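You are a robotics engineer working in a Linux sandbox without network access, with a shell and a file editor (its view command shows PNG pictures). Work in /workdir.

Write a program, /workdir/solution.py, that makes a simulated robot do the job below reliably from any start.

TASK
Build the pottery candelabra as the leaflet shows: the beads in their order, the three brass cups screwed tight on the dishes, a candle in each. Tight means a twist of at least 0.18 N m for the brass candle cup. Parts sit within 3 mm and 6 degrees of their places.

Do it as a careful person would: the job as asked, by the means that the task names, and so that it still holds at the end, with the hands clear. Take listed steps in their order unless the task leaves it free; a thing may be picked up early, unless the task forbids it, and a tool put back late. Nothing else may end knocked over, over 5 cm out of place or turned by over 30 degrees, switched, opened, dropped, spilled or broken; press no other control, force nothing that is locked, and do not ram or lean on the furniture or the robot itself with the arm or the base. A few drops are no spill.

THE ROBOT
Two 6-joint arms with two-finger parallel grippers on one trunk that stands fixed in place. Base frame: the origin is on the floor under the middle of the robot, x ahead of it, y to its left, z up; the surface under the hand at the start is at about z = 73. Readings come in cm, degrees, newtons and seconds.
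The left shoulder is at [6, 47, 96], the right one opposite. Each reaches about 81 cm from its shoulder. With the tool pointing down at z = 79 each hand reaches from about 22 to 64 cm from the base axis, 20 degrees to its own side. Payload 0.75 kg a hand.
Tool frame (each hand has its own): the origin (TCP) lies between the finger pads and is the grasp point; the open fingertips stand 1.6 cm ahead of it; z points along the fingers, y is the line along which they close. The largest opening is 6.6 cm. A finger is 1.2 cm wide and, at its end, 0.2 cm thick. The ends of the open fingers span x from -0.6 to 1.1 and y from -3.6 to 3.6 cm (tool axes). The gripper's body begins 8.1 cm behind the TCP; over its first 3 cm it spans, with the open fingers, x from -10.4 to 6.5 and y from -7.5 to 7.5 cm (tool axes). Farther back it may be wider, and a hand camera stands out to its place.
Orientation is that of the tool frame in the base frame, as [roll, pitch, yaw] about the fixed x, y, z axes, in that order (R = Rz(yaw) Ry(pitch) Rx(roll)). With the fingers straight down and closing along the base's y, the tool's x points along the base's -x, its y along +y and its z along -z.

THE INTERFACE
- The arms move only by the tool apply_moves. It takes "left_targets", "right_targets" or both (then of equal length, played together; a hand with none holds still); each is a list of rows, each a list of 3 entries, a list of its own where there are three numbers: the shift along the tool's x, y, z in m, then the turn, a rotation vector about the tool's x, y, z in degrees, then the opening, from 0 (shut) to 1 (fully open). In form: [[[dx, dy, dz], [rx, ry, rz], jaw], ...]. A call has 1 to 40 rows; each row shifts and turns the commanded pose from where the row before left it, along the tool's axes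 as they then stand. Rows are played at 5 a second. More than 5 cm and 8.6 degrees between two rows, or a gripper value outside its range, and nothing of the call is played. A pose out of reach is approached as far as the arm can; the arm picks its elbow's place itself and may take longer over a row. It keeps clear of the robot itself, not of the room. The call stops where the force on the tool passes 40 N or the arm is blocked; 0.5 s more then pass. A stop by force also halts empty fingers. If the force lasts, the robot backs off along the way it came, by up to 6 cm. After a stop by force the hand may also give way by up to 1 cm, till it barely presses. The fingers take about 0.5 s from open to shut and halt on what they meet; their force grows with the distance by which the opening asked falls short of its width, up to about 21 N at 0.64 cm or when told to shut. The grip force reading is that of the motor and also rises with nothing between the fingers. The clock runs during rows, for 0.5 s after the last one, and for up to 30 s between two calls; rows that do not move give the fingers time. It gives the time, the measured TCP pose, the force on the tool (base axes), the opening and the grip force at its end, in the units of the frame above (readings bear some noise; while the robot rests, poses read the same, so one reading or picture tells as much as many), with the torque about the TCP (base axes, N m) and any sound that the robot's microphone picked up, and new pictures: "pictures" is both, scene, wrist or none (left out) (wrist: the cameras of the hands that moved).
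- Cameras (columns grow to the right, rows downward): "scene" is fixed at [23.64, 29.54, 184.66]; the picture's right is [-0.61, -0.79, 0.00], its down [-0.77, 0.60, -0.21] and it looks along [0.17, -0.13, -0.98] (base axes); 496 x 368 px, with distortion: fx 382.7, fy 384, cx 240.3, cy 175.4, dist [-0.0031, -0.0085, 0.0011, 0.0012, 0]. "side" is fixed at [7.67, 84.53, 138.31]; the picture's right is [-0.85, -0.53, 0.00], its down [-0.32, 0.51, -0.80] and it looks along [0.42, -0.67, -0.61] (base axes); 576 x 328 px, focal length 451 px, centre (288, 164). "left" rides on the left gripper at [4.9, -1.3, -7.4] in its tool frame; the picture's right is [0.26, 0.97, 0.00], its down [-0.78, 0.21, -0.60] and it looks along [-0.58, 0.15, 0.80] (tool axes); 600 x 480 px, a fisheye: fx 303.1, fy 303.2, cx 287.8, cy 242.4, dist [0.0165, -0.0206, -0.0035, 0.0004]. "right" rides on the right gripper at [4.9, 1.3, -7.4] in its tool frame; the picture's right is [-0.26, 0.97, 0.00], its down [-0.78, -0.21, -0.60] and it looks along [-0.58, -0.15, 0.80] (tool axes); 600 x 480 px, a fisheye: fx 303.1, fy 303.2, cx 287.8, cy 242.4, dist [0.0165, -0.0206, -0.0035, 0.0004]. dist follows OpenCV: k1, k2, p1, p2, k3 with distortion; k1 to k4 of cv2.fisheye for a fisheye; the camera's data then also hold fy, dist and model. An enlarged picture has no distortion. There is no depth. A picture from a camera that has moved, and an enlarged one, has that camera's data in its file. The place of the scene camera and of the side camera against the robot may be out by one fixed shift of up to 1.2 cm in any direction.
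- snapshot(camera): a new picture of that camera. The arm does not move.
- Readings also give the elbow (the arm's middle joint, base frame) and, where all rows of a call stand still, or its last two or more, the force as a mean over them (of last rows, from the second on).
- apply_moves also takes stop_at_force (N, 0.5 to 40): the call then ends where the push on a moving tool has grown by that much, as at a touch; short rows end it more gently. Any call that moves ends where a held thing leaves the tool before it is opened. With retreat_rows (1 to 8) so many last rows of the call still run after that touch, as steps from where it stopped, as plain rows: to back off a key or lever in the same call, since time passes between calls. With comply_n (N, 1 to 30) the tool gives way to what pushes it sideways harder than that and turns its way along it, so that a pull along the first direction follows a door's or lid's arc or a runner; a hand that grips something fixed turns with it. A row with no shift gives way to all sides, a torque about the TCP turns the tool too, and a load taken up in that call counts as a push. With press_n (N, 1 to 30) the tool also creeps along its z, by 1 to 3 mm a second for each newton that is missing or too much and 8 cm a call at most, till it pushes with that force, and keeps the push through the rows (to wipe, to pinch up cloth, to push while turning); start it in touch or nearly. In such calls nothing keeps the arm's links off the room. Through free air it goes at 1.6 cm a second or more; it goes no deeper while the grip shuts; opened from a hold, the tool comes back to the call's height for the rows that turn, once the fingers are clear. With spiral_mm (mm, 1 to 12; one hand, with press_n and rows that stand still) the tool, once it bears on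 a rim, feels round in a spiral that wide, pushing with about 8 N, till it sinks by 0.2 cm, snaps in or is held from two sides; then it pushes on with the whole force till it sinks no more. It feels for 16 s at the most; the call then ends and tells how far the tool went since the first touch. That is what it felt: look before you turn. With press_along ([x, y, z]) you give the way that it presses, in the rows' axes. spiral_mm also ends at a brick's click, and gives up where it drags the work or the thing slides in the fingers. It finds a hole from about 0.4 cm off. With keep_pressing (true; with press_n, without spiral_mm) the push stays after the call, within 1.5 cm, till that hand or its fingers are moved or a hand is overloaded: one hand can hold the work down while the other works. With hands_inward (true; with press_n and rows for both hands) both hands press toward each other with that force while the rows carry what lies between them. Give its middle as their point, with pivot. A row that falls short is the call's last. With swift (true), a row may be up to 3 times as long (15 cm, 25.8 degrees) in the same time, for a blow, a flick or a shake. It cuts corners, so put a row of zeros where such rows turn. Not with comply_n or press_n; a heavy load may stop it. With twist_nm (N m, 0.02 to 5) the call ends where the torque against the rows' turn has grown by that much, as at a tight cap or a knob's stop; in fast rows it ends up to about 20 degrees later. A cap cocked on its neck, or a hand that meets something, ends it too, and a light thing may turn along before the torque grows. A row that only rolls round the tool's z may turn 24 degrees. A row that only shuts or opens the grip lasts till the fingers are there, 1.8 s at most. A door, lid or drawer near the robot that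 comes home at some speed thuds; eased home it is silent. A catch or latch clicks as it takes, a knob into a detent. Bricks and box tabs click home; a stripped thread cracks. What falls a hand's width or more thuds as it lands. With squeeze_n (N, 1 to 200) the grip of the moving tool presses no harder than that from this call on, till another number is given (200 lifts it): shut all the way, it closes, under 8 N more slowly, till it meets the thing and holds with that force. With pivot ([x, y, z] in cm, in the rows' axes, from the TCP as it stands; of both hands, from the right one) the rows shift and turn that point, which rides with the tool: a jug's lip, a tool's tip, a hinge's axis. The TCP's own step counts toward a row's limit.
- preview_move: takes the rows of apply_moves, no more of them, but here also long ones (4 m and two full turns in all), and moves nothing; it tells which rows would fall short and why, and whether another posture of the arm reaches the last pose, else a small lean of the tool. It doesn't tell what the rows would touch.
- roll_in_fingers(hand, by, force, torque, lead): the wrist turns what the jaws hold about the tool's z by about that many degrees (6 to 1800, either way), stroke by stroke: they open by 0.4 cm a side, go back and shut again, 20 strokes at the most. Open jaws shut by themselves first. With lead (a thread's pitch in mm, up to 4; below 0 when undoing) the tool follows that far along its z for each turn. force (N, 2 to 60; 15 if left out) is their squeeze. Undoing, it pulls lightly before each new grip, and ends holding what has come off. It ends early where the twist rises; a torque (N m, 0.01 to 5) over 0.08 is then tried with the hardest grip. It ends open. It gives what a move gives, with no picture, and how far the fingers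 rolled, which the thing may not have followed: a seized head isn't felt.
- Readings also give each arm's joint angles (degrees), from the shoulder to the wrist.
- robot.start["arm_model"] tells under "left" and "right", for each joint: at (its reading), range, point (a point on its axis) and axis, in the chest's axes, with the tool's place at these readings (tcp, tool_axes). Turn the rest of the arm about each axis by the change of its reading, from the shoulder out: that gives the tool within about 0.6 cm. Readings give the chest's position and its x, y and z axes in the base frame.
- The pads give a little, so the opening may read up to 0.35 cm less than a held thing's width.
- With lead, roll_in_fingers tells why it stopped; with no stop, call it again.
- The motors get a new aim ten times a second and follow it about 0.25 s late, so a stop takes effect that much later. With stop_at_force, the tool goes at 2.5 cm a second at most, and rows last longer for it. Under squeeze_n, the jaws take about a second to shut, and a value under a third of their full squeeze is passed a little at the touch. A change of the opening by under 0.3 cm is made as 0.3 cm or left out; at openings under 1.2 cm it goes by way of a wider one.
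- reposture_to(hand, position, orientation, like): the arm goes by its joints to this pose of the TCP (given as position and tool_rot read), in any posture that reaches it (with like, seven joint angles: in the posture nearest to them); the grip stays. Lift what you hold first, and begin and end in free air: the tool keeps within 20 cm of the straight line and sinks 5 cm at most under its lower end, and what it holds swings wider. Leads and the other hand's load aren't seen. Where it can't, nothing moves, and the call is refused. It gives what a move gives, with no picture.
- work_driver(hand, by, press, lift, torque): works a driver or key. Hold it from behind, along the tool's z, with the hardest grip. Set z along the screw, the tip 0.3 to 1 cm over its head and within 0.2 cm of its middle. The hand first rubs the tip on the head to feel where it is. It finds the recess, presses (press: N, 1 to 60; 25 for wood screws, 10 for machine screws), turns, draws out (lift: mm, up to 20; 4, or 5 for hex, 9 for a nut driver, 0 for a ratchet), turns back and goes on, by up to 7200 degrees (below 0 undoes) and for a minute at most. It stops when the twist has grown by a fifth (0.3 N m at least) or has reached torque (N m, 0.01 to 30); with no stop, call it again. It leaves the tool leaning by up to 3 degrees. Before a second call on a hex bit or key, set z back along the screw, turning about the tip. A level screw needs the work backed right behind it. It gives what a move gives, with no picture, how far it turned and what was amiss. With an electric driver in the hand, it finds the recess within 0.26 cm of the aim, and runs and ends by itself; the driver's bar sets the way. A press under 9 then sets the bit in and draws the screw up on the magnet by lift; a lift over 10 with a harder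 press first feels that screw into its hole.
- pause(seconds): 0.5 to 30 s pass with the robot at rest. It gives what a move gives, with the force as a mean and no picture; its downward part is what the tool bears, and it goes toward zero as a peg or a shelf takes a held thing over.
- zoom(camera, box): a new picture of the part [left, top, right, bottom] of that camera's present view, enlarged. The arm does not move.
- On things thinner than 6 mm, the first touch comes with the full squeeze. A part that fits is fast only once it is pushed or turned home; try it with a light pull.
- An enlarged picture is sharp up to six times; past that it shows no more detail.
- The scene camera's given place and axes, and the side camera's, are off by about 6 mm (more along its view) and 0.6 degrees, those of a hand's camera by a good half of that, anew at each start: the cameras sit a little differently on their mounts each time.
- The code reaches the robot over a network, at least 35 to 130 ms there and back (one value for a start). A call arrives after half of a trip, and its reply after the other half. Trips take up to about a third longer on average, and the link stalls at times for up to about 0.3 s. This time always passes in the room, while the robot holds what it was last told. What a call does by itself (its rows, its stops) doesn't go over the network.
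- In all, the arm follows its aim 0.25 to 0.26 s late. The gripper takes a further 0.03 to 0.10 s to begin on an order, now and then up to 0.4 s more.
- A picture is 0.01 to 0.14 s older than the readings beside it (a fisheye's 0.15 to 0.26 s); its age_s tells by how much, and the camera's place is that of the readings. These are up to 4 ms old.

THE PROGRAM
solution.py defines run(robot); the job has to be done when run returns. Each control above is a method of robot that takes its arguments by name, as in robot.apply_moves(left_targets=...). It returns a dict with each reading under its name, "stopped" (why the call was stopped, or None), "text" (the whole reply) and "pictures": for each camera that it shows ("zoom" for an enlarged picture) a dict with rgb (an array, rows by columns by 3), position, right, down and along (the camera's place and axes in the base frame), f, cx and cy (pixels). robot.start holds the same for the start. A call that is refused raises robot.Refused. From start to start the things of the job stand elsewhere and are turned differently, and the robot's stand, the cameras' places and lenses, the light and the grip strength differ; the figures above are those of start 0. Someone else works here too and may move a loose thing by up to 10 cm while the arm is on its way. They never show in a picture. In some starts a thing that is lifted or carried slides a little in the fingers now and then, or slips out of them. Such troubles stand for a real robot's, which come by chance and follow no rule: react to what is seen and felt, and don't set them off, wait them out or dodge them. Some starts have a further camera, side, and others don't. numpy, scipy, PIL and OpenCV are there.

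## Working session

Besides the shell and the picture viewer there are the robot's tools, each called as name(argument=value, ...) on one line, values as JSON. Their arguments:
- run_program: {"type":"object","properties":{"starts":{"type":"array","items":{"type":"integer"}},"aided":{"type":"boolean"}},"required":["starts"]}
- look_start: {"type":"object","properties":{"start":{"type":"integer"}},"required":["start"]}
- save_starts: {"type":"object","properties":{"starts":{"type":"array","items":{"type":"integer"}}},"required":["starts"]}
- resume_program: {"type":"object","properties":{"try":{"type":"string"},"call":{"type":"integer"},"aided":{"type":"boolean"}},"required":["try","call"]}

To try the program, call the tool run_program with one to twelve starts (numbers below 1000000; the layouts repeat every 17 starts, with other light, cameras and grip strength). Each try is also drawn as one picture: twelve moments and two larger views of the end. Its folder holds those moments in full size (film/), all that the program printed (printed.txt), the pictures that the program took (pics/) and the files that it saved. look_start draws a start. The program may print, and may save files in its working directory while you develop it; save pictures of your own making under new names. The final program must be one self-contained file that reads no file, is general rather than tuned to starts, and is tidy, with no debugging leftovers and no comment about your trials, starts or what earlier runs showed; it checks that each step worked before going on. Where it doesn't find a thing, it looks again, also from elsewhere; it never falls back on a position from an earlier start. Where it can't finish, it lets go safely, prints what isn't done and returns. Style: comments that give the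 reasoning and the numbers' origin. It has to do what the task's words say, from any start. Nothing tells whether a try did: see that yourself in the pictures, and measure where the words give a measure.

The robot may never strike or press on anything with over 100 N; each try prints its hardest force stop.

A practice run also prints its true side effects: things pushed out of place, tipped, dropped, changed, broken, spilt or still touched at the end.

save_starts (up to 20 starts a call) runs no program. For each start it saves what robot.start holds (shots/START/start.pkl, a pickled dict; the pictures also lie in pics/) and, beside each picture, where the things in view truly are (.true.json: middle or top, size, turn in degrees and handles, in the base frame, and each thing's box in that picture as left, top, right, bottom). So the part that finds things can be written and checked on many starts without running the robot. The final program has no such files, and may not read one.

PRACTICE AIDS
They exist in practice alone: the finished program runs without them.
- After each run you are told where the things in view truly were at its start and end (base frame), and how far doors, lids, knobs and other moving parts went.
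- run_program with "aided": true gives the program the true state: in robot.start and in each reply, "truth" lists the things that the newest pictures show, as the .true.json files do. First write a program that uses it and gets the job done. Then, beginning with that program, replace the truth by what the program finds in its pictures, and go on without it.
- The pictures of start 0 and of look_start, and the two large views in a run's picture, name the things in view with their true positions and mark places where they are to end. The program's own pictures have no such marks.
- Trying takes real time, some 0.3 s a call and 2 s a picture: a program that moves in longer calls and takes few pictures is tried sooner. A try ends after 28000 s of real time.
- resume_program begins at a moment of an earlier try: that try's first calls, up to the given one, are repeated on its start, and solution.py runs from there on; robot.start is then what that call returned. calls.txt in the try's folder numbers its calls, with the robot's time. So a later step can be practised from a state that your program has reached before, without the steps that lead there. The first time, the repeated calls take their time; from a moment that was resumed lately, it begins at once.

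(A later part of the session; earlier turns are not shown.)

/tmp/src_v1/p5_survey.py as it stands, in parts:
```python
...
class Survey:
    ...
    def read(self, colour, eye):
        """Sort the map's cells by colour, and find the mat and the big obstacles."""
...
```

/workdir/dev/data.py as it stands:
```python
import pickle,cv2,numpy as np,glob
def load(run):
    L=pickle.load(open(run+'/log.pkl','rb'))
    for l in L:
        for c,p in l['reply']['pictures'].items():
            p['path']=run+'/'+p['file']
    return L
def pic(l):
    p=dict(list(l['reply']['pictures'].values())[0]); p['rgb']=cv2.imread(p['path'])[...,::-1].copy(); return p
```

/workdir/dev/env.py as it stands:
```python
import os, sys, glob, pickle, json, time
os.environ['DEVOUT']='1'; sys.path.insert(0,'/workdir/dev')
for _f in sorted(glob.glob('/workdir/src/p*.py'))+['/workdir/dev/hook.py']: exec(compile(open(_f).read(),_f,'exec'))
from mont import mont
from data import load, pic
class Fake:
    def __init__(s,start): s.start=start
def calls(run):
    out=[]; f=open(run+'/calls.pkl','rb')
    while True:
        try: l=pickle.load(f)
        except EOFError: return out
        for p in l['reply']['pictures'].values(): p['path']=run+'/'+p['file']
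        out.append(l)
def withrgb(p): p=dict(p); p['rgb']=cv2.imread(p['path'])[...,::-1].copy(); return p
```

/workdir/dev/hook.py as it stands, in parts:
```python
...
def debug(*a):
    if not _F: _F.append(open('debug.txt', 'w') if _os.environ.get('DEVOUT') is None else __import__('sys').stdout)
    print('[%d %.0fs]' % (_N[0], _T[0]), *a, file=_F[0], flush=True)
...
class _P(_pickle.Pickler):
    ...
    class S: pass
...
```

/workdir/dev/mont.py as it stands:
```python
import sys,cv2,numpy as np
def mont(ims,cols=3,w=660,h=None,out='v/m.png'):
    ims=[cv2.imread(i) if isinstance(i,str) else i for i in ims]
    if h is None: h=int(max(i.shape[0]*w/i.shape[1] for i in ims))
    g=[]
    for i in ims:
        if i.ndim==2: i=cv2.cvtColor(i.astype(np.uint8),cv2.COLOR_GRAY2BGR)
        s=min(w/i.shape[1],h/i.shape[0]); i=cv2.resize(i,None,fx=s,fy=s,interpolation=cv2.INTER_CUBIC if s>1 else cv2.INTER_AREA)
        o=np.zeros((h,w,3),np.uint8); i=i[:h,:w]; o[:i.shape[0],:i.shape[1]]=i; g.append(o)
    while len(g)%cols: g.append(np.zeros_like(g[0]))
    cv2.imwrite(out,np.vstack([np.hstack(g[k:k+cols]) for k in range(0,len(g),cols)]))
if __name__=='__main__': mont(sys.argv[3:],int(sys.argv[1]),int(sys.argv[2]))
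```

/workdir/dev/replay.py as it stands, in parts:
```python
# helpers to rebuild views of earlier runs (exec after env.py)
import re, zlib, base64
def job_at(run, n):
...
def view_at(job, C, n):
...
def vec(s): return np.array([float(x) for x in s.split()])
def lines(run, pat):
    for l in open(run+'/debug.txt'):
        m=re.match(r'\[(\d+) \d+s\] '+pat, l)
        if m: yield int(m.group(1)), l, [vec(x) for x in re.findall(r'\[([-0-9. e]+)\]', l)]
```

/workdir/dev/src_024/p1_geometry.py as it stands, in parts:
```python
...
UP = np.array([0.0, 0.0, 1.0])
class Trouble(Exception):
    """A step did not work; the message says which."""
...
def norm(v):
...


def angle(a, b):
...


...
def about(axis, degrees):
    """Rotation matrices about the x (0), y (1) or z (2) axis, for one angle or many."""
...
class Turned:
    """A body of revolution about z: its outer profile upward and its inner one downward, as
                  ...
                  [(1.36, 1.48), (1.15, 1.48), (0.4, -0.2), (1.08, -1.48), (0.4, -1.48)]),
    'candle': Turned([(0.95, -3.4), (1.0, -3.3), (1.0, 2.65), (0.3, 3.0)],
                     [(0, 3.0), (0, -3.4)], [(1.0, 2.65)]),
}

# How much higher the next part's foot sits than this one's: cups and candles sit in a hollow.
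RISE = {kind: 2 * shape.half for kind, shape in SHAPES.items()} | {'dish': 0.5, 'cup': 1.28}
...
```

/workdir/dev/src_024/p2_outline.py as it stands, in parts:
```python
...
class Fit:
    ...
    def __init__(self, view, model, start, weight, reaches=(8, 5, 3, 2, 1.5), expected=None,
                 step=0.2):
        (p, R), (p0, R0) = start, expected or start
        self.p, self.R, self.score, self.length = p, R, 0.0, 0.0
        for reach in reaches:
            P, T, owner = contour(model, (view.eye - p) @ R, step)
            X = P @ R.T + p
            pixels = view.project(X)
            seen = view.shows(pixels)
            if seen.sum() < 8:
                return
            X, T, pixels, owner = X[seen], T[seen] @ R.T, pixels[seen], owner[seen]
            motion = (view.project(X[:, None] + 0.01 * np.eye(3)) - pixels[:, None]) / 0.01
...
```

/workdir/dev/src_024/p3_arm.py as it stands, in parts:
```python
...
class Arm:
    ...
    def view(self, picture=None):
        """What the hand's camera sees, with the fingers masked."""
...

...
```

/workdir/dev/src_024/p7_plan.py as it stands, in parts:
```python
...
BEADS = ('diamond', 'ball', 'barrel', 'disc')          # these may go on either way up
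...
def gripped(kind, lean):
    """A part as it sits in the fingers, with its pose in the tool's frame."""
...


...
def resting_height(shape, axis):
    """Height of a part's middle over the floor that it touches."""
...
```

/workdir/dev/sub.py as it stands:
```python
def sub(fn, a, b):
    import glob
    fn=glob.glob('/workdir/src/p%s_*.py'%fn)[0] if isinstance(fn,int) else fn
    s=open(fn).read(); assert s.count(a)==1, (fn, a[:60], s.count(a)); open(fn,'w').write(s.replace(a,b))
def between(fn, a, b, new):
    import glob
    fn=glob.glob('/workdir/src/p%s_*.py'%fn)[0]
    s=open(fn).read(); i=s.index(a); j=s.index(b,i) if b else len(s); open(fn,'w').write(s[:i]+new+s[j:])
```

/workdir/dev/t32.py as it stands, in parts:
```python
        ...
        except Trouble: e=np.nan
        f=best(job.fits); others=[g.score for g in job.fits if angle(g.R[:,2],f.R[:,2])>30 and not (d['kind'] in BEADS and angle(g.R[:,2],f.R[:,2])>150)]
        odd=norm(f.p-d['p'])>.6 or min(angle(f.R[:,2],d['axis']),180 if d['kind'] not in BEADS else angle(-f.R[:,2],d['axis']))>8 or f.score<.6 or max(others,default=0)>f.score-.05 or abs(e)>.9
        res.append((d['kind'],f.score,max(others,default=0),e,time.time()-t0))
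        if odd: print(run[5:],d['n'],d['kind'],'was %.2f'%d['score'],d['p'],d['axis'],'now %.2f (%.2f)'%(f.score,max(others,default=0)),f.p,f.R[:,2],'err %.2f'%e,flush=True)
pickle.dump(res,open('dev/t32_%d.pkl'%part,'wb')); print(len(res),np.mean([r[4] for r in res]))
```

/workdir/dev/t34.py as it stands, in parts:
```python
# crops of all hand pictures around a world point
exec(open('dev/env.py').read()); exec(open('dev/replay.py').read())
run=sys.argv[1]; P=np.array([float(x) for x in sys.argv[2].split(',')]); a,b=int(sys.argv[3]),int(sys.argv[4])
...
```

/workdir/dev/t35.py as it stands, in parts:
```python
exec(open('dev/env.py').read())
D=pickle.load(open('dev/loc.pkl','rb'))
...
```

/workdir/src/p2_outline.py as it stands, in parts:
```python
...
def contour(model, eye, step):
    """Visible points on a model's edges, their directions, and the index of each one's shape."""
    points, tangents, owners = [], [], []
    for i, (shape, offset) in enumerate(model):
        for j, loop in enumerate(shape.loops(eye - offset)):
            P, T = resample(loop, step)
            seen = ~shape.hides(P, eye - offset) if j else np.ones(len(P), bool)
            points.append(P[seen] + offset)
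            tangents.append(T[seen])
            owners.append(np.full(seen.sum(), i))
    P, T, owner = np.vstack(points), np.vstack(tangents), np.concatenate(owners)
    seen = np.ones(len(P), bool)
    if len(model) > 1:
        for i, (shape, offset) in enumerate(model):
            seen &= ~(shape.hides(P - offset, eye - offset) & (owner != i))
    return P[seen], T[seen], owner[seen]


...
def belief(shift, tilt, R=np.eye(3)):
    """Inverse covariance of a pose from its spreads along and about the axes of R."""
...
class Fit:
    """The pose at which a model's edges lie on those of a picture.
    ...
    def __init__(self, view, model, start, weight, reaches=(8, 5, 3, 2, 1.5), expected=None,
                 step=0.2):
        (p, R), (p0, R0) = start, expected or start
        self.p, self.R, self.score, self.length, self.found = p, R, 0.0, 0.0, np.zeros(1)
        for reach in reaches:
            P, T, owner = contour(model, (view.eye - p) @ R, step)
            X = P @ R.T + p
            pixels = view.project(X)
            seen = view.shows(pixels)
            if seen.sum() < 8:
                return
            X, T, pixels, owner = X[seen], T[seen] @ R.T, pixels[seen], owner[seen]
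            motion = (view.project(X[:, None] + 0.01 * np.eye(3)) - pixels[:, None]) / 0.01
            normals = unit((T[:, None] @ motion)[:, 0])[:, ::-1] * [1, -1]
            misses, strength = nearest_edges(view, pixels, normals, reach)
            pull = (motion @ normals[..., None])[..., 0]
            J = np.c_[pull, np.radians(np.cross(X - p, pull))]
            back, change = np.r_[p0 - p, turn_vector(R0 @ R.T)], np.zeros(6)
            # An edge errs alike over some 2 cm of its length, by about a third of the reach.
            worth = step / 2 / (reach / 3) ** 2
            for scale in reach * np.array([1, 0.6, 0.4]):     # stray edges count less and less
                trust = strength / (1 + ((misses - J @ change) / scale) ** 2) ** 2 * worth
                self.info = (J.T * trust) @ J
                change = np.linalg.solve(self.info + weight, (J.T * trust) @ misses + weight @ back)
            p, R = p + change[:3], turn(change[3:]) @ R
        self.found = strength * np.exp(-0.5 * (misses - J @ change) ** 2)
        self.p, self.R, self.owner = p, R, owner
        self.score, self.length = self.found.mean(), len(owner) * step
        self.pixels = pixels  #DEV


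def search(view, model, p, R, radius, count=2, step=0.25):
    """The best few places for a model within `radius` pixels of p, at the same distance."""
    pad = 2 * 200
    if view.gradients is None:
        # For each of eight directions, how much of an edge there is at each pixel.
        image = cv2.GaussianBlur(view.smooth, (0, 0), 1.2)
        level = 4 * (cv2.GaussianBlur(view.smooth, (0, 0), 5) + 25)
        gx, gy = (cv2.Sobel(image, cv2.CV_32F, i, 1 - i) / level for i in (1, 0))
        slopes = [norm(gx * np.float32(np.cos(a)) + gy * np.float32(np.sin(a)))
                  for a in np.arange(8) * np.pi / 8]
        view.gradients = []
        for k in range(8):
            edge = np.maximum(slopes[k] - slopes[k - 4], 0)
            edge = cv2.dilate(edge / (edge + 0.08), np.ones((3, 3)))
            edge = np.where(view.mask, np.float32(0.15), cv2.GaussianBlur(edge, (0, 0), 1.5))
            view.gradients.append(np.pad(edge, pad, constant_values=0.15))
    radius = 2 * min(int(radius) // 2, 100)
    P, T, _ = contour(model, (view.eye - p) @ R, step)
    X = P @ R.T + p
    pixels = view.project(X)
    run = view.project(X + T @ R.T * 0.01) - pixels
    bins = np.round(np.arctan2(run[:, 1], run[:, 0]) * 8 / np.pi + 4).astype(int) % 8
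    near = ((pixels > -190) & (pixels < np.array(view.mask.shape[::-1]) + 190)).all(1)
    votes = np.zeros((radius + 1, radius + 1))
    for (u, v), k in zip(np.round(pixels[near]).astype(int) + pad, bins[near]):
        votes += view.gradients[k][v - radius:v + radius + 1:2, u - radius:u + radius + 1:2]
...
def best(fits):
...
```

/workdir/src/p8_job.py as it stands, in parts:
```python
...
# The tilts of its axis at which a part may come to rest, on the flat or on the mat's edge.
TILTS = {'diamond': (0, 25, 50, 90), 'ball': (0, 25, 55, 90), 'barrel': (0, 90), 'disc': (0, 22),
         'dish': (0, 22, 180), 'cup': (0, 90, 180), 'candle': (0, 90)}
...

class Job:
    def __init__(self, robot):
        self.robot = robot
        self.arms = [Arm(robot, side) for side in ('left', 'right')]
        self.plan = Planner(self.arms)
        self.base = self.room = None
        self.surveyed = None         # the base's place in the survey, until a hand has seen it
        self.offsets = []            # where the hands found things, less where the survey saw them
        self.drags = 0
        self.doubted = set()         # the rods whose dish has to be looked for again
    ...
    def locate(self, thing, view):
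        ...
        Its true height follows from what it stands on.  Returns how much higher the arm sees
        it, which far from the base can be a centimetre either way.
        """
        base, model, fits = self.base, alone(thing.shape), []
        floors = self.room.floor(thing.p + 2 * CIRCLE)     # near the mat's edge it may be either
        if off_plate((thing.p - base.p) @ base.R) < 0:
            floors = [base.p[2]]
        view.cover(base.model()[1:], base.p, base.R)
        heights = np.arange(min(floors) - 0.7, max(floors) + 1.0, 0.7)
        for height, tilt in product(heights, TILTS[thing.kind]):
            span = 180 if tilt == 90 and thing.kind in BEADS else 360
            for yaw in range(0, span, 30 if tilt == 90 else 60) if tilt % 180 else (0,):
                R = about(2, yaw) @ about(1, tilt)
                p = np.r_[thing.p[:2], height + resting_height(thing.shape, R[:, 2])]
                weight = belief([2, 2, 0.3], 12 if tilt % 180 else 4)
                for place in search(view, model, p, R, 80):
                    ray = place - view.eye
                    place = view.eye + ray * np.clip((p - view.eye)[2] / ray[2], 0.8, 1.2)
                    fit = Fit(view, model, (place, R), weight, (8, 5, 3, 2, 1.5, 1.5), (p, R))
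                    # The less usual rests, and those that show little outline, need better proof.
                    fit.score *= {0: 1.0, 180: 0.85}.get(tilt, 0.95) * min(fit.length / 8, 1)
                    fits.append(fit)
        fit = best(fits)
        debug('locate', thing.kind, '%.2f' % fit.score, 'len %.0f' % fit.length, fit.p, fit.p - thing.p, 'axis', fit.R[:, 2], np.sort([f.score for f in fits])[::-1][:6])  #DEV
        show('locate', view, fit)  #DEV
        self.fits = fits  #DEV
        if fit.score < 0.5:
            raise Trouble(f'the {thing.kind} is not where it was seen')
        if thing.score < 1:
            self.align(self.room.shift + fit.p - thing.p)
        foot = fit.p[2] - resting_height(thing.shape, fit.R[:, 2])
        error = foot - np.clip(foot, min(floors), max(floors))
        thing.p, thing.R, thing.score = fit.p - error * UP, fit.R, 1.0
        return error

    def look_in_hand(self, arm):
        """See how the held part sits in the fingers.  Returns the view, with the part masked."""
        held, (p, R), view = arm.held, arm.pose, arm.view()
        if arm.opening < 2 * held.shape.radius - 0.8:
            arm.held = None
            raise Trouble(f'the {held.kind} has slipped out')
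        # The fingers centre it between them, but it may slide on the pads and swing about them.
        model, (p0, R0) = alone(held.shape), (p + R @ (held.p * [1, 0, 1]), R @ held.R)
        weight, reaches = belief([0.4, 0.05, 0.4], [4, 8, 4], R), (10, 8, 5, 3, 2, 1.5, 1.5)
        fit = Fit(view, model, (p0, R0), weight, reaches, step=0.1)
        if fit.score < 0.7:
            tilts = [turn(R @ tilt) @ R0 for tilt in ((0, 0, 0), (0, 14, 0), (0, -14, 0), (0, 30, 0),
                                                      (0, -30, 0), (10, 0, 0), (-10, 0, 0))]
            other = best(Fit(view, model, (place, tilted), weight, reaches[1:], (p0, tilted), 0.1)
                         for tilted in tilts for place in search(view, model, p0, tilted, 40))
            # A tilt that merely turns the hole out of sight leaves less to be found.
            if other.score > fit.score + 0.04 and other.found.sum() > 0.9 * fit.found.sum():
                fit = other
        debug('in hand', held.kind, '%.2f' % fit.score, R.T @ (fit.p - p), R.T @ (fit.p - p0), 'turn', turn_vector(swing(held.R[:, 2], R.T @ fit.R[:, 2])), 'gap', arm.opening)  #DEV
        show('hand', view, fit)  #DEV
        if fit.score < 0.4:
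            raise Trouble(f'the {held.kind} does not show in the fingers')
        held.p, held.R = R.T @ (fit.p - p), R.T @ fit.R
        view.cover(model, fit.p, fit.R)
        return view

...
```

View /workdir/v/m.png

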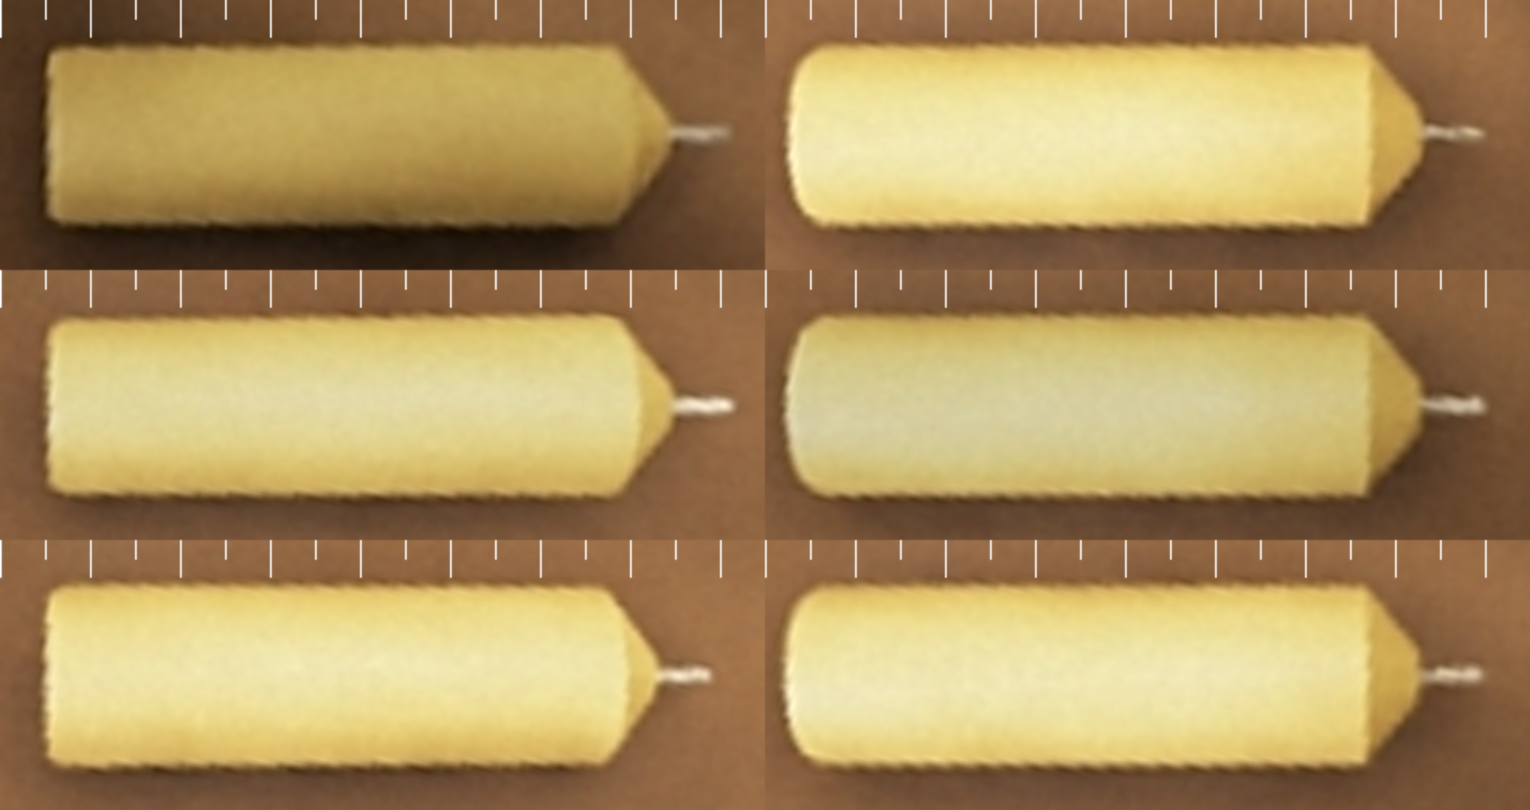

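```bash
cd /workdir && python - <<'E'
exec(open('/workdir/dev/sub.py').read())
sub(1, """    'candle': Turned([(0.95, -3.4), (1.0, -3.3), (1.0, 2.65), (0.3, 3.0)],
                     [(0, 3.0), (0, -3.4)], [(1.0, 2.65)]),""",
"""    'candle': Turned([(0.88, -3.4), (1.0, -3.27), (1.0, 2.8), (0.13, 3.4)],
                     [(0, 3.4), (0, -3.4)], [(1.0, 2.8)]),""")
sub(2, """        self.p, self.R, self.owner = p, R, owner
        self.score, self.length = self.found.mean(), len(owner) * step
        self.pixels = pixels  #DEV
""", """        self.p, self.R, self.pixels = p, R, pixels
        self.score, self.length = self.found.mean(), len(pixels) * step

    def merit(self):
        \"\"\"For comparing fits of one part that lie differently, which their scores can't do.

        Edges that fall together in the picture count once, and a long outline proves more.
        \"\"\"
        if not self.length:
            return 0.0
        apart = norm(self.pixels[:, None] - self.pixels)
        shares = 1 / np.exp(-0.5 * (apart / 1.5) ** 2).sum(1)
        return self.found @ shares / shares.sum() ** 0.75
""")
sub(2, "        self.p, self.R, self.score, self.length, self.found = p, R, 0.0, 0.0, np.zeros(1)\n", "        self.p, self.R, self.score, self.length = p, R, 0.0, 0.0\n")
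sub(2, "            P, T, owner = contour(model, (view.eye - p) @ R, step)\n", "            P, T = contour(model, (view.eye - p) @ R, step)\n")
sub(2, "            X, T, pixels, owner = X[seen], T[seen] @ R.T, pixels[seen], owner[seen]\n", "            X, T, pixels = X[seen], T[seen] @ R.T, pixels[seen]\n")
sub(2, "    P, T, _ = contour(model", "    P, T = contour(model")
sub(2, "    return P[seen], T[seen], owner[seen]", "    return P[seen], T[seen]")
sub(2, '''"""Visible points on a model's edges, their directions, and the index of each one's shape."""''', '''"""Visible points on a model's edges, and the edges' directions there."""''')
sub(8, """            # A tilt that merely turns the hole out of sight leaves less to be found.
            if other.score > fit.score + 0.04 and other.found.sum() > 0.9 * fit.found.sum():
                fit = other
""", """            if other.merit() > 1.06 * fit.merit():
                fit = other
""")
sub(8, """            other = best(Fit(view, model, (place, tilted), weight, reaches[1:], (p0, tilted), 0.1)
                         for tilted in tilts for place in search(view, model, p0, tilted, 40))
""", """            other = max((Fit(view, model, (place, tilted), weight, reaches[1:], (p0, tilted), 0.1)
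                         for tilted in tilts for place in search(view, model, p0, tilted, 40)),
                        key=Fit.merit)
""")
between(8, "        heights = np.arange(min(floors) - 0.7", "        debug('locate'", """
        def attempt(place, p, R):
            weight = belief([2, 2, 0.3], 4 if abs(R[2, 2]) > 0.999 else 12)
            fit = Fit(view, model, (place, R), weight, (8, 5, 3, 2, 1.5, 1.5), (p, R))
            # The less usual rests need better proof.
            fits.append((fit.merit() * (1 if R[2, 2] > 0.999 else 0.95 if R[2, 2] > -0.5 else 0.85), fit))
        heights = np.arange(min(floors) - 0.7, max(floors) + 1.0, 0.7)
        for height, R in product(heights, rests(thing.kind, TILTS[thing.kind], 45)):
            p = np.r_[thing.p[:2], height + resting_height(thing.shape, R[:, 2])]
            for place in search(view, model, p, R, 80):
                ray = place - view.eye
                attempt(view.eye + ray * np.clip((p - view.eye)[2] / ray[2], 0.8, 1.2), p, R)
        fit = max(fits, key=lambda pair: pair[0])[1]
        if thing.kind == 'ball':     # only its small hole shows its axis, which takes a finer search
            for R in rests('ball', range(18, 91, 18), 18):
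                attempt(fit.p, fit.p, R)
            fit = max(fits, key=lambda pair: pair[0])[1]
""")
sub(8, "np.sort([f.score for f in fits])[::-1][:6])  #DEV", "np.sort([f[0] for f in fits])[::-1][:6])  #DEV")
sub(8, "        if fit.score < 0.5:\n            raise Trouble(f'the {thing.kind} is not where it was seen')", "        if fit.score < 0.5 or fit.length < 7:\n            raise Trouble(f'the {thing.kind} is not where it was seen')")
sub(8, "class Job:\n", '''def rests(kind, tilts, step):
    """Orientations of a part with its axis at these tilts, about `step` apart round the upright."""
    for tilt in tilts:
        span = 180 if tilt == 90 and kind in BEADS else 360
        count = int(span * np.sin(np.radians(tilt)) / step) + 1
        yield from about(2, np.arange(count) * span / count) @ about(1, tilt)


class Job:
''')
sub(8, "rests(thing.kind, TILTS[thing.kind], 45)", "rests(thing.kind, TILTS[thing.kind], 28)")
sub(8, "'ball': (0, 25, 55, 90)", "'ball': (0, 45, 90)")
E
sed -i 's/f=best(job.fits); others=\[g.score for g in job.fits if/m,f=max(job.fits,key=lambda x:x[0]); others=[k\/m*f.score for k,g in job.fits if/' dev/t32.py
(OMP_NUM_THREADS=1 timeout 570 python dev/t32.py 0 > /tmp/a0 2>&1 & OMP_NUM_THREADS=1 timeout 570 python dev/t32.py 1 > /tmp/a1 2>&1; wait); cat /tmp/a0 /tmp/a1 | grep -v -E "^022_start[3467] [0-9]+ cup" | cut -c1-190
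```

```text
022_start0 269 disc was 0.56 [ 33.42 -11.56  75.11] [0.45 0.   0.89] now 0.50 (0.35) [ 33.95 -11.54  74.81] [0.45 0.   0.89] err 0.17
022_start0 270 disc was 0.37 [28.11 -7.44 74.46] [ 0.18 -0.43  0.88] now 0.42 (0.39) [28.18 -7.29 73.74] [-0.37  0.05  0.93] err nan
022_start0 283 disc was 0.22 [ 32.02 -13.52  75.28] [-0.11 -0.17  0.98] now 0.22 (0.22) [ 32.8  -13.65  74.8 ] [-0.2  -0.11  0.97] err nan
022_start26 139 ball was 0.69 [36.38 30.18 74.48] [ 0.02  1.   -0.03] now 0.82 (0.70) [36.77 30.15 73.86] [-0.02 -0.    1.  ] err -0.77
022_start6 143 ball was 0.70 [30.38 34.83 74.36] [-0.03  0.05  1.  ] now 0.80 (0.68) [30.39 35.31 73.77] [0.01 0.02 1.  ] err -0.85
024_start206 17 diamond was 0.84 [35.92  4.56 74.1 ] [-0.    0.01  1.  ] now 0.83 (0.47) [35.25  4.88 73.89] [0.   0.01 1.  ] err -0.33
024_start215 17 diamond was 0.79 [38.04  1.84 74.57] [-0.48 -0.01  0.88] now 0.83 (0.46) [38.81  1.22 74.65] [-0.48  0.    0.88] err 0.00
024_start219 125 ball was 0.76 [ 55.94 -59.42  74.81] [0.04 0.82 0.57] now 0.84 (0.75) [ 55.9  -59.46  74.13] [0.13 0.81 0.57] err -0.79
216 1.970457657619759
022_start5 599 cup was 0.76 [23.56 -0.76 74.9 ] [-0.05 -0.16 -0.99] now 0.80 (0.57) [23.63 -0.58 74.7 ] [-0.  0.  1.] err 0.22
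022_start5 600 cup was 0.66 [23.59 -0.56 73.66] [-0. -0.  1.] now 0.92 (0.69) [23.61 -0.59 74.63] [-0.01 -0.01  1.  ] err 0.14
022_start5 678 cup was 0.67 [ 31.66 -48.93  74.21] [ 0.96  0.   -0.27] now 0.58 (0.55) [ 31.56 -48.81  73.61] [ 0.98 -0.01 -0.22] err -1.04
022_start5 679 cup was 0.70 [ 31.52 -48.67  74.14] [ 1.   -0.   -0.09] now 0.65 (0.61) [ 31.74 -48.93  75.22] [-0.    0.99  0.15] err 0.70
022_start7 90 ball was 0.72 [ 34.54 -42.39  74.31] [-0.01 -0.04  1.  ] now 0.74 (0.71) [ 34.53 -42.36  74.33] [-0.01 -0.03  1.  ] err -0.31
024_start216 160 disc was 0.67 [61.09 -2.48 74.65] [ 0.03 -0.01  1.  ] now 0.90 (0.00) [61.42 -2.04 74.39] [0.02 0.01 1.  ] err -0.26
024_start216 580 candle was 0.86 [64.01 22.45 74.89] [-0.28 -0.95 -0.13] now 0.95 (0.90) [64.28 23.06 74.69] [0.31 0.95 0.04] err -0.33
024_start216 582 candle was 0.85 [64.01 22.43 74.85] [-0.29 -0.95 -0.12] now 0.93 (0.88) [64.28 23.06 74.68] [0.31 0.95 0.04] err -0.33
024_start216 584 candle was 0.86 [64.   22.43 74.84] [-0.29 -0.95 -0.12] now 0.95 (0.90) [64.27 23.08 74.7 ] [0.31 0.95 0.03] err -0.31
024_start218 176 disc was 0.88 [65.06 49.49 74.83] [0.02 0.   1.  ] now 0.88 (0.00) [65.02 49.47 74.8 ] [0.02 0.   1.  ] err 1.06
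024_start218 266 dish was 0.75 [ 62.11 -23.15  75.51] [-0.02 -0.01  1.  ] now 0.77 (0.44) [ 62.16 -23.21  75.54] [-0.02 -0.    1.  ] err 0.95
024_start218 446 cup was 0.73 [ 59.36 -40.02  74.19] [0.99 0.14 0.  ] now 0.77 (0.52) [ 58.93 -37.79  75.21] [-0.    0.03  1.  ] err 0.70
024_start218 447 cup was 0.61 [ 59.16 -37.41  74.43] [ 0.   -0.01  1.  ] now 0.87 (0.47) [ 58.79 -37.48  75.64] [-0.02 -0.01  1.  ] err 1.14
024_start218 448 cup was 0.61 [ 59.56 -38.59  74.57] [-0.01  0.04  1.  ] now 0.70 (0.59) [ 58.94 -37.81  75.2 ] [ 0.   -0.03  1.  ] err 0.69
024_start218 462 cup was 0.67 [ 59.57 -39.66  74.3 ] [-0.97 -0.25 -0.05] now 0.80 (0.54) [ 58.84 -37.75  75.25] [-0.01  0.03  1.  ] err 0.74
024_start218 463 cup was 0.71 [ 59.15 -37.88  74.27] [-0.08  0.01  1.  ] now 0.92 (0.46) [ 58.8  -37.72  75.51] [-0.03  0.02  1.  ] err 0.99
024_start218 465 cup was 0.65 [ 59.14 -39.98  74.28] [-1.   -0.03 -0.01] now 0.75 (0.50) [ 58.96 -37.76  75.25] [-0.    0.04  1.  ] err 0.74
024_start218 466 cup was 0.63 [ 59.19 -37.86  74.49] [ 0.03 -0.    1.  ] now 0.88 (0.56) [ 58.8  -37.78  75.51] [-0.02  0.02  1.  ] err 1.00
024_start218 467 cup was 0.72 [ 59.23 -39.71  74.34] [-1.   -0.1  -0.01] now 0.79 (0.52) [ 58.92 -37.82  75.21] [0.   0.03 1.  ] err 0.69
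024_start218 495 cup was 0.69 [ 26.86 -57.88  74.6 ] [ 0.99  0.   -0.11] now 0.70 (0.68) [ 26.86 -53.38  75.17] [ 0.99  0.   -0.11] err 0.65
024_start218 525 cup was 0.24 [ 58.15 -34.29  74.52] [0.01 0.03 1.  ] now 0.24 (0.24) [ 63.93 -35.58  74.52] [ 0.86 -0.51 -0.08] err nan
024_start218 538 cup was 0.60 [ 60.02 -38.89  74.3 ] [ 0.73  0.68 -0.01] now 0.76 (0.50) [ 58.75 -37.71  75.37] [-0.01  0.01  1.  ] err 0.88
024_start218 539 cup was 0.55 [ 59.26 -37.73  74.45] [-0.    0.03  1.  ] now 0.84 (0.51) [ 59.1  -37.6   75.52] [-0.08  0.03  1.  ] err 0.95
024_start218 631 candle was 0.72 [54.73 -9.98 77.9 ] [-0.01 -0.03  1.  ] now 0.76 (0.46) [ 54.72 -10.67  78.04] [-0.02 -0.01  1.  ] err 0.72
024_start220 145 ball was 0.75 [42.   27.84 75.35] [0.02 0.02 1.  ] now 0.76 (0.72) [42.07 28.02 75.12] [0.05 0.01 1.  ] err -0.43
224 2.004449784755707
```

```bash
cd /workdir && python - <<'E'
exec(open('/workdir/dev/sub.py').read())
between(2, "    def merit(self):", "def search(", '''    def plain_share(self):
        """The score with edges that fall together in the picture counted once, and how many
        points then count."""
        if not self.length:
            return 0.0, 0.0
        counts = 1 / np.exp(-0.5 * (norm(self.pixels[:, None] - self.pixels) / 1.5) ** 2).sum(1)
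        return self.found @ counts / counts.sum(), counts.sum()

    def merit(self):
        """For comparing fits of a part that lie differently: a longer outline proves more."""
        share, count = self.plain_share()
        return share * count ** 0.25


''')
sub(1, "# How much higher the next part's foot", "SHAPES['candle'].rings.append(np.outer([3.4, 4.05], UP))       # the wick\n\n# How much higher the next part's foot")
E
sed -i 's/res.append((d\[.kind.\],f.score,/res.append((d["kind"],f.score,f.plain_share()[0],run,d["n"],/; s/or abs(e)>.9/or f.plain_share()[0]<.6/; s/odd=norm(f.p-d\[.p.\])>.6 or min(.*>8 or f.score<.6/odd=d["run"].endswith("216") and d["kind"]=="candle" or f.score<.6/; s/.err %.2f.%e/"err %.2f plain %.2f"%(e,f.plain_share()[0])/; s/np.mean(\[r\[4\] for r in res\])/np.mean([r[-1] for r in res])/' dev/t32.py
(OMP_NUM_THREADS=1 timeout 570 python dev/t32.py 0 > /tmp/a0 2>&1 & OMP_NUM_THREADS=1 timeout 570 python dev/t32.py 1 > /tmp/a1 2>&1; wait); cat /tmp/a0 /tmp/a1 | cut -c1-190; python - <<'E'
import pickle,numpy as np
r=pickle.load(open('/workdir/dev/t32_0.pkl','rb'))+pickle.load(open('/workdir/dev/t32_1.pkl','rb'))
for k in sorted(set(x[0] for x in r)): print(k,np.round(np.sort([x[2] for x in r if x[0]==k])[:10],2),np.median([x[2] for x in r if x[0]==k]).round(2))
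E
```

```text
022_start0 269 disc was 0.56 [ 33.42 -11.56  75.11] [0.45 0.   0.89] now 0.50 (0.35) [ 33.95 -11.54  74.81] [0.45 0.   0.89] err 0.17 plain 0.46
022_start0 270 disc was 0.37 [28.11 -7.44 74.46] [ 0.18 -0.43  0.88] now 0.42 (0.39) [28.18 -7.29 73.74] [-0.37  0.05  0.93] err nan plain 0.42
022_start0 283 disc was 0.22 [ 32.02 -13.52  75.28] [-0.11 -0.17  0.98] now 0.22 (0.22) [ 32.8  -13.65  74.8 ] [-0.2  -0.11  0.97] err nan plain 0.25
022_start6 463 cup was 0.83 [51.5  45.52 75.39] [-0.62 -0.78  0.03] now 0.88 (0.83) [51.51 45.54 75.41] [-0.62 -0.78  0.01] err 0.15 plain 0.86
216 1.9971994393401675
022_start5 678 cup was 0.67 [ 31.66 -48.93  74.21] [ 0.96  0.   -0.27] now 0.58 (0.55) [ 31.56 -48.81  73.61] [ 0.98 -0.01 -0.22] err -1.04 plain 0.52
022_start5 679 cup was 0.70 [ 31.52 -48.67  74.14] [ 1.   -0.   -0.09] now 0.65 (0.61) [ 31.74 -48.93  75.22] [-0.    0.99  0.15] err 0.70 plain 0.64
022_start7 90 ball was 0.72 [ 34.54 -42.39  74.31] [-0.01 -0.04  1.  ] now 0.74 (0.71) [ 34.53 -42.36  74.33] [-0.01 -0.03  1.  ] err -0.31 plain 0.74
024_start216 513 candle was 0.77 [66.98 -2.27 77.28] [0. 0. 1.] now 0.79 (0.46) [67.05 -2.25 77.14] [-0.01 -0.    1.  ] err -0.17 plain 0.80
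024_start216 541 candle was 0.78 [74.36 34.6  77.22] [ 0. -0.  1.] now 0.76 (0.48) [74.42 34.7  77.03] [-0.01 -0.    1.  ] err 0.00 plain 0.78
024_start216 579 candle was 0.84 [64.18 23.03 74.9 ] [ 0.37  0.93 -0.07] now 0.92 (0.83) [64.32 22.94 74.69] [0.3  0.95 0.02] err -0.28 plain 0.95
024_start216 580 candle was 0.86 [64.01 22.45 74.89] [-0.28 -0.95 -0.13] now 0.94 (0.87) [64.28 23.06 74.68] [0.31 0.95 0.03] err -0.33 plain 0.95
024_start216 581 candle was 0.81 [64.15 23.02 74.95] [ 0.35  0.93 -0.09] now 0.91 (0.84) [64.27 22.93 74.65] [0.31 0.95 0.03] err -0.35 plain 0.93
024_start216 582 candle was 0.85 [64.01 22.43 74.85] [-0.29 -0.95 -0.12] now 0.90 (0.85) [64.28 23.06 74.66] [0.31 0.95 0.03] err -0.33 plain 0.93
024_start216 583 candle was 0.80 [64.19 23.01 74.85] [0.29 0.95 0.08] now 0.91 (0.82) [64.28 22.92 74.65] [0.31 0.95 0.03] err -0.36 plain 0.94
024_start216 584 candle was 0.86 [64.   22.43 74.84] [-0.29 -0.95 -0.12] now 0.92 (0.86) [64.27 23.08 74.69] [0.31 0.95 0.03] err -0.32 plain 0.93
024_start218 495 cup was 0.69 [ 26.86 -57.88  74.6 ] [ 0.99  0.   -0.11] now 0.70 (0.68) [ 26.86 -53.38  75.17] [ 0.99  0.   -0.11] err 0.65 plain 0.51
024_start218 525 cup was 0.24 [ 58.15 -34.29  74.52] [0.01 0.03 1.  ] now 0.24 (0.24) [ 63.93 -35.58  74.52] [ 0.86 -0.51 -0.08] err nan plain 0.31
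024_start220 145 ball was 0.75 [42.   27.84 75.35] [0.02 0.02 1.  ] now 0.76 (0.72) [42.07 28.02 75.12] [0.05 0.01 1.  ] err -0.43 plain 0.76
224 1.9665836819580622
ball [0.73 0.73 0.73 0.74 0.75 0.76 0.76 0.76 0.77 0.78] 0.83
barrel [0.71 0.73 0.73 0.73 0.74 0.74 0.75 0.77 0.78 0.79] 0.8
candle [0.71 0.72 0.73 0.75 0.75 0.75 0.75 0.76 0.77 0.77] 0.85
cup [0.31 0.51 0.52 0.64 0.66 0.68 0.69 0.71 0.72 0.72] 0.85
diamond [0.73 0.74 0.75 0.75 0.76 0.76 0.76 0.77 0.77 0.77] 0.83
disc [0.25 0.42 0.46 0.7  0.72 0.74 0.74 0.74 0.75 0.77] 0.84
dish [0.61 0.62 0.62 0.62 0.63 0.64 0.64 0.64 0.65 0.65] 0.71
```

```bash
cd /workdir && python - <<'E'
exec(open('/workdir/dev/sub.py').read())
sub(8, "        if fit.score < 0.5 or fit.length < 7:\n", "        if fit.plain_share()[0] < 0.53 or fit.length < 7:  # a part that is there gives over 0.6\n")
sub(8, "debug('locate', thing.kind, '%.2f' % fit.score,", "debug('locate', thing.kind, '%.2f' % fit.plain_share()[0],")
E
cat > dev/t36.py <<'E'
# replay the in-hand fits
exec(open('dev/env.py').read()); exec(open('dev/replay.py').read())
msgs=[]; debug=lambda *a:msgs.append(a); S={}
for run in sorted(glob.glob(sys.argv[2]))[int(sys.argv[1])::2]:
    if not glob.glob(run+'/state*'): continue
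    C=calls(run); job=job_at(run,10**4); fresh=False
    for l in open(run+'/debug.txt'):
        w=l.split(); n=int(w[0][1:])
        if w[2]=='grasp': lean=float(w[w.index('lean')+1]); fresh=True
        if w[2:4]==['in','hand']:
            kind=w[4]; v=[vec(x) for x in re.findall(r'\[([-0-9. e]+)\]', l)]
            arm,view=view_at(job,C,n)
            if fresh: held=gripped(kind,lean); held.p=v[0]-v[1]
            arm.held=held; arm.view=lambda:view; a=held.R[:,2].copy()
            try: job.look_in_hand(arm)
            except Trouble as e: print(run,n,e)
            del arm.view
            t=angle(a,held.R[:,2]); sc=float(msgs[-1][2]); S.setdefault(kind,[]).append((sc,float(w[5]),t*(not fresh),norm(v[2])*(not fresh)))
            if (t>5 or norm(v[2])>5) and not (fresh and t<9 and norm(v[2])<9): print(run[5:],n,kind,'first'*fresh,'was',w[5],'%.0f'%norm(v[2]),'now %.2f %.0f'%(sc,t),held.p)
            fresh=False
for k,s in S.items(): s=np.array(s); print(k,len(s),'min',s.min(0)[:2],'mean',s.mean(0))
E
(OMP_NUM_THREADS=1 timeout 570 python dev/t36.py 0 'runs/024*' > /tmp/a0 2>&1 & OMP_NUM_THREADS=1 timeout 570 python dev/t36.py 1 'runs/024*' > /tmp/a1 2>&1; wait); cat /tmp/a0 /tmp/a1 | cut -c1-190
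```

```text
024_start214 520 candle  was 0.68 5 now 0.68 3 [ 1.23 -0.02  2.88]
024_start216 102 ball  was 0.74 19 now 0.70 8 [0.29 0.02 0.89]
024_start216 103 ball  was 0.79 9 now 0.74 4 [0.26 0.01 0.88]
024_start216 104 ball  was 0.77 16 now 0.78 0 [0.29 0.02 0.86]
024_start218 100 ball  was 0.78 7 now 0.79 7 [0.28 0.   0.87]
024_start220 96 ball  was 0.69 20 now 0.65 1 [0.2  0.03 0.95]
024_start220 97 ball  was 0.78 25 now 0.78 4 [0.26 0.03 0.83]
024_start220 98 ball  was 0.71 25 now 0.66 3 [0.27 0.03 0.89]
024_start220 124 ball  was 0.74 28 now 0.68 0 [0.29 0.02 0.84]
024_start220 137 ball  was 0.69 25 now 0.64 2 [0.16 0.04 1.01]
024_start220 138 ball  was 0.75 26 now 0.75 3 [0.21 0.03 0.92]
024_start220 139 ball  was 0.76 26 now 0.67 1 [0.28 0.02 0.87]
024_start220 152 ball  was 0.75 28 now 0.69 2 [0.08 0.02 0.92]
024_start220 166 ball  was 0.72 28 now 0.66 1 [0.31 0.02 0.73]
024_start220 167 ball  was 0.74 29 now 0.74 1 [0.29 0.02 0.78]
024_start220 431 cup  was 0.83 10 now 0.84 10 [-0.24  0.    0.6 ]
diamond 32 min [0.75 0.75] mean [0.85 0.85 0.13 0.13]
ball 69 min [0.63 0.63] mean [0.76 0.77 0.96 4.93]
disc 45 min [0.71 0.71] mean [0.84 0.84 0.34 0.33]
barrel 15 min [0.76 0.76] mean [0.81 0.81 0.32 0.32]
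dish 47 min [0.67 0.67] mean [0.75 0.75 0.3  0.3 ]
candle 47 min [0.58 0.56] mean [0.75 0.75 0.5  0.43]
cup 62 min [0.74 0.75] mean [0.86 0.86 0.35 0.34]
024_start217 141 ball  was 0.70 3 now 0.78 11 [0.19 0.01 0.75]
024_start219 132 ball  was 0.80 9 now 0.80 9 [ 0.35 -0.01  1.08]
diamond 34 min [0.79 0.79] mean [0.86 0.86 0.1  0.11]
ball 53 min [0.67 0.67] mean [0.8  0.79 0.92 0.82]
candle 54 min [0.58 0.58] mean [0.71 0.73 0.4  0.3 ]
disc 47 min [0.73 0.73] mean [0.83 0.83 0.36 0.34]
barrel 15 min [0.76 0.75] mean [0.8 0.8 0.2 0.2]
dish 46 min [0.65 0.65] mean [0.75 0.75 0.22 0.21]
cup 65 min [0.71 0.71] mean [0.86 0.86 0.21 0.15]
```

```bash
cd /workdir && grep -h -E "drag" runs/024_start*/debug.txt | cut -c1-130 | head -70
```

```text
[16 31s] drag [-18.   2.   0.] ['diamond'] left cost 0.7
[28 54s] drag [-18.   2.   0.] [] left cost 0.7
[35 76s] drag [-17.   2.   0.] [] right cost 0.7
[42 93s]   drag left [-2.2   0.75 -0.  ] lead [0. 0. 0.] [7.9, 3.2, -0.1]
[43 94s]   drag left [ 1.15 -0.12 -0.  ] lead [-1.76  0.6   0.  ] [3.2, 2.7, -0.2]
[44 95s]   drag left [ 1.12 -0.16 -0.  ] lead [-0.84  0.51  0.  ] [-7.9, -13.5, 11.6]
[45 96s]   drag left [ 1.02 -0.26 -0.  ] lead [0.06 0.38 0.  ] [-10.2, -14.7, 11.7]
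[46 97s]   drag left [ 0.83 -0.51  0.  ] lead [0.88 0.17 0.  ] [-10.9, -12.5, 8.2]
[47 98s]   drag left [ 0.71 -0.56  0.  ] lead [ 1.54 -0.24  0.  ] [-7.9, -5.0, 2.1]
[16 30s] drag [-9.  9.  0.] [] right cost 0.3
[23 51s] drag [-9.  9.  0.] [] right cost 0.3
[28 61s]   drag left [-2.23  1.03 -0.  ] lead [0. 0. 0.] [-0.7, -8.0, 2.6]
[29 62s]   drag left [ 0.35 -0.24 -0.  ] lead [-1.78  0.83  0.  ] [2.9, -2.5, 2.9]
[44 79s] drag [0. 0. 0.] [] right cost 0.3
[16 30s] drag [-10.   6.   0.] [] right cost 0.3
[23 51s] drag [-9.  7.  0.] [] right cost 0.3
[28 61s]   drag left [-3.72  1.91 -0.  ] lead [0. 0. 0.] [2.4, -11.3, 3.3]
[29 62s]   drag left [-1.    0.42 -0.  ] lead [-2.98  1.53  0.  ] [2.9, -11.9, 3.0]
[30 64s]   drag left [ 0.63 -0.55 -0.  ] lead [-3.78  1.87  0.  ] [3.9, -5.5, 5.7]
[31 64s]   drag left [ 0.81 -0.51 -0.  ] lead [-3.27  1.43  0.  ] [7.7, 6.7, -4.4]
[32 65s]   drag left [ 0.96 -0.47 -0.  ] lead [-2.63  1.02  0.  ] [7.3, 7.7, -1.6]
[33 66s]   drag left [ 0.96 -0.45 -0.  ] lead [-1.86  0.65  0.  ] [6.1, 9.2, -4.5]
[16 28s] drag [-6. -3.  0.] [] right cost 1.7
[23 49s] drag [-6. -4.  0.] [] left cost 1.5
[30 63s]   drag left [-1.64 -1.01  0.  ] lead [0. 0. 0.] [2.7, 6.7, 2.2]
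[16 28s] drag [-14.   6.   0.] [] left cost 1.7
[23 50s] drag [-14.   6.   0.] [] left cost 1.7
[28 61s]   drag left [-1.61 -0.29 -0.  ] lead [0. 0. 0.] [5.9, -3.8, -0.1]
[43 77s] drag [0. 0. 0.] [] left cost 0.7
[16 30s] drag [-17.   2.   0.] ['diamond'] right cost 0.7
[28 53s] drag [-17.   2.   0.] [] right cost 0.7
[33 65s]   drag left [-0.97  0.44 -0.  ] lead [0. 0. 0.] [5.6, 3.0, 0.9]
[34 66s]   drag left [-0.96  0.44 -0.  ] lead [-0.78  0.35  0.  ] [6.8, 1.7, 1.0]
[35 67s]   drag left [-0.91  0.45 -0.  ] lead [-1.55  0.7   0.  ] [7.5, 0.4, 1.1]
[36 68s]   drag left [-0.27  0.24 -0.  ] lead [-2.27  1.06  0.  ] [4.9, -4.9, 0.5]
[16 32s] drag [-8.  9.  0.] [] right cost 0.3
[23 54s] drag [-9. -4.  0.] [] right cost 0.3
[28 63s]   drag left [-1.16  0.32 -0.  ] lead [0. 0. 0.] [6.6, 4.0, -4.9]
[29 64s]   drag left [-0.94  0.46 -0.  ] lead [-0.92  0.26  0.  ] [7.0, 2.2, -4.0]
[30 65s]   drag left [ 1.35 -0.34  0.  ] lead [-1.68  0.63  0.  ] [1.9, 2.7, -8.9]
[31 66s]   drag left [ 1.31 -0.36  0.  ] lead [-0.6   0.35  0.  ] [-6.3, -7.6, 2.6]
[32 67s]   drag left [ 1.19 -0.48  0.  ] lead [0.45 0.07 0.  ] [-9.8, -8.5, 4.6]
[33 68s]   drag left [ 1.12 -0.56  0.  ] lead [ 1.4  -0.32  0.  ] [-9.9, -5.6, 3.6]
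[16 27s] drag [-11.  -6.   0.] [] right cost 0.4
[23 49s] drag [-11.  -6.   0.] [] right cost 0.3
[28 59s]   drag left [-0.58  0.21 -0.  ] lead [0. 0. 0.] [4.5, 3.9, -0.6]
[29 60s]   drag left [-0.51  0.27 -0.  ] lead [-0.46  0.17  0.  ] [7.0, 3.9, -0.3]
[44 77s] drag [-1. -8.  0.] [] left cost 0.3
[51 92s]   drag left [-1.19 -0.69 -0.  ] lead [0. 0. 0.] [-2.1, 11.8, 3.0]
[52 93s]   drag left [-1.15 -0.54 -0.  ] lead [-0.95 -0.55  0.  ] [0.2, 8.1, 2.2]
[53 94s]   drag left [-1.15 -0.53 -0.  ] lead [-1.87 -0.98  0.  ] [2.7, 7.7, 3.5]
[54 95s]   drag left [0.66 0.37 0.  ] lead [-2.79 -1.4   0.  ] [3.3, 6.8, 2.3]
[55 96s]   drag left [0.68 0.38 0.  ] lead [-2.26 -1.11  0.  ] [4.6, 0.3, -4.8]
[56 96s]   drag left [0.71 0.37 0.  ] lead [-1.72 -0.81  0.  ] [4.5, -1.2, -2.2]
[16 29s] drag [-6. -3.  0.] [] right cost 1.2
[23 50s] drag [-7. -4.  0.] [] left cost 2.0
[30 65s]   drag left [-0.91 -0.63 -0.  ] lead [0. 0. 0.] [5.0, 0.0, -4.7]
[31 66s]   drag left [-0.23 -0.17 -0.  ] lead [-0.73 -0.5   0.  ] [4.8, -1.1, -3.9]
[46 84s] drag [0. 0. 0.] [] right cost 0.3
[16 28s] drag [-20.   3.   0.] ['diamond'] left cost 0.5
[29 55s] drag [-20.   3.   0.] [] left cost 0.5
[36 76s] drag [-20.   3.   0.] [] left cost 0.5
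[41 89s]   drag left [-1.48 -0.44 -0.  ] lead [0. 0. 0.] [6.1, -2.3, -0.2]
[42 90s]   drag left [-1.06 -0.44 -0.  ] lead [-1.19 -0.35  0.  ] [7.3, -3.6, 0.1]
[43 91s]   drag left [-0.38 -0.34 -0.  ] lead [-2.03 -0.7   0.  ] [7.0, -1.4, 0.3]
[16 28s] drag [-14.   1.   0.] [] left cost 0.8
[21 39s]   drag left [-1.38 -0.73 -0.  ] lead [0. 0. 0.] [6.7, -1.3, -0.2]
[22 40s]   drag left [-1.2  -0.72 -0.  ] lead [-1.1  -0.58  0.  ] [3.8, 7.3, 4.2]
```

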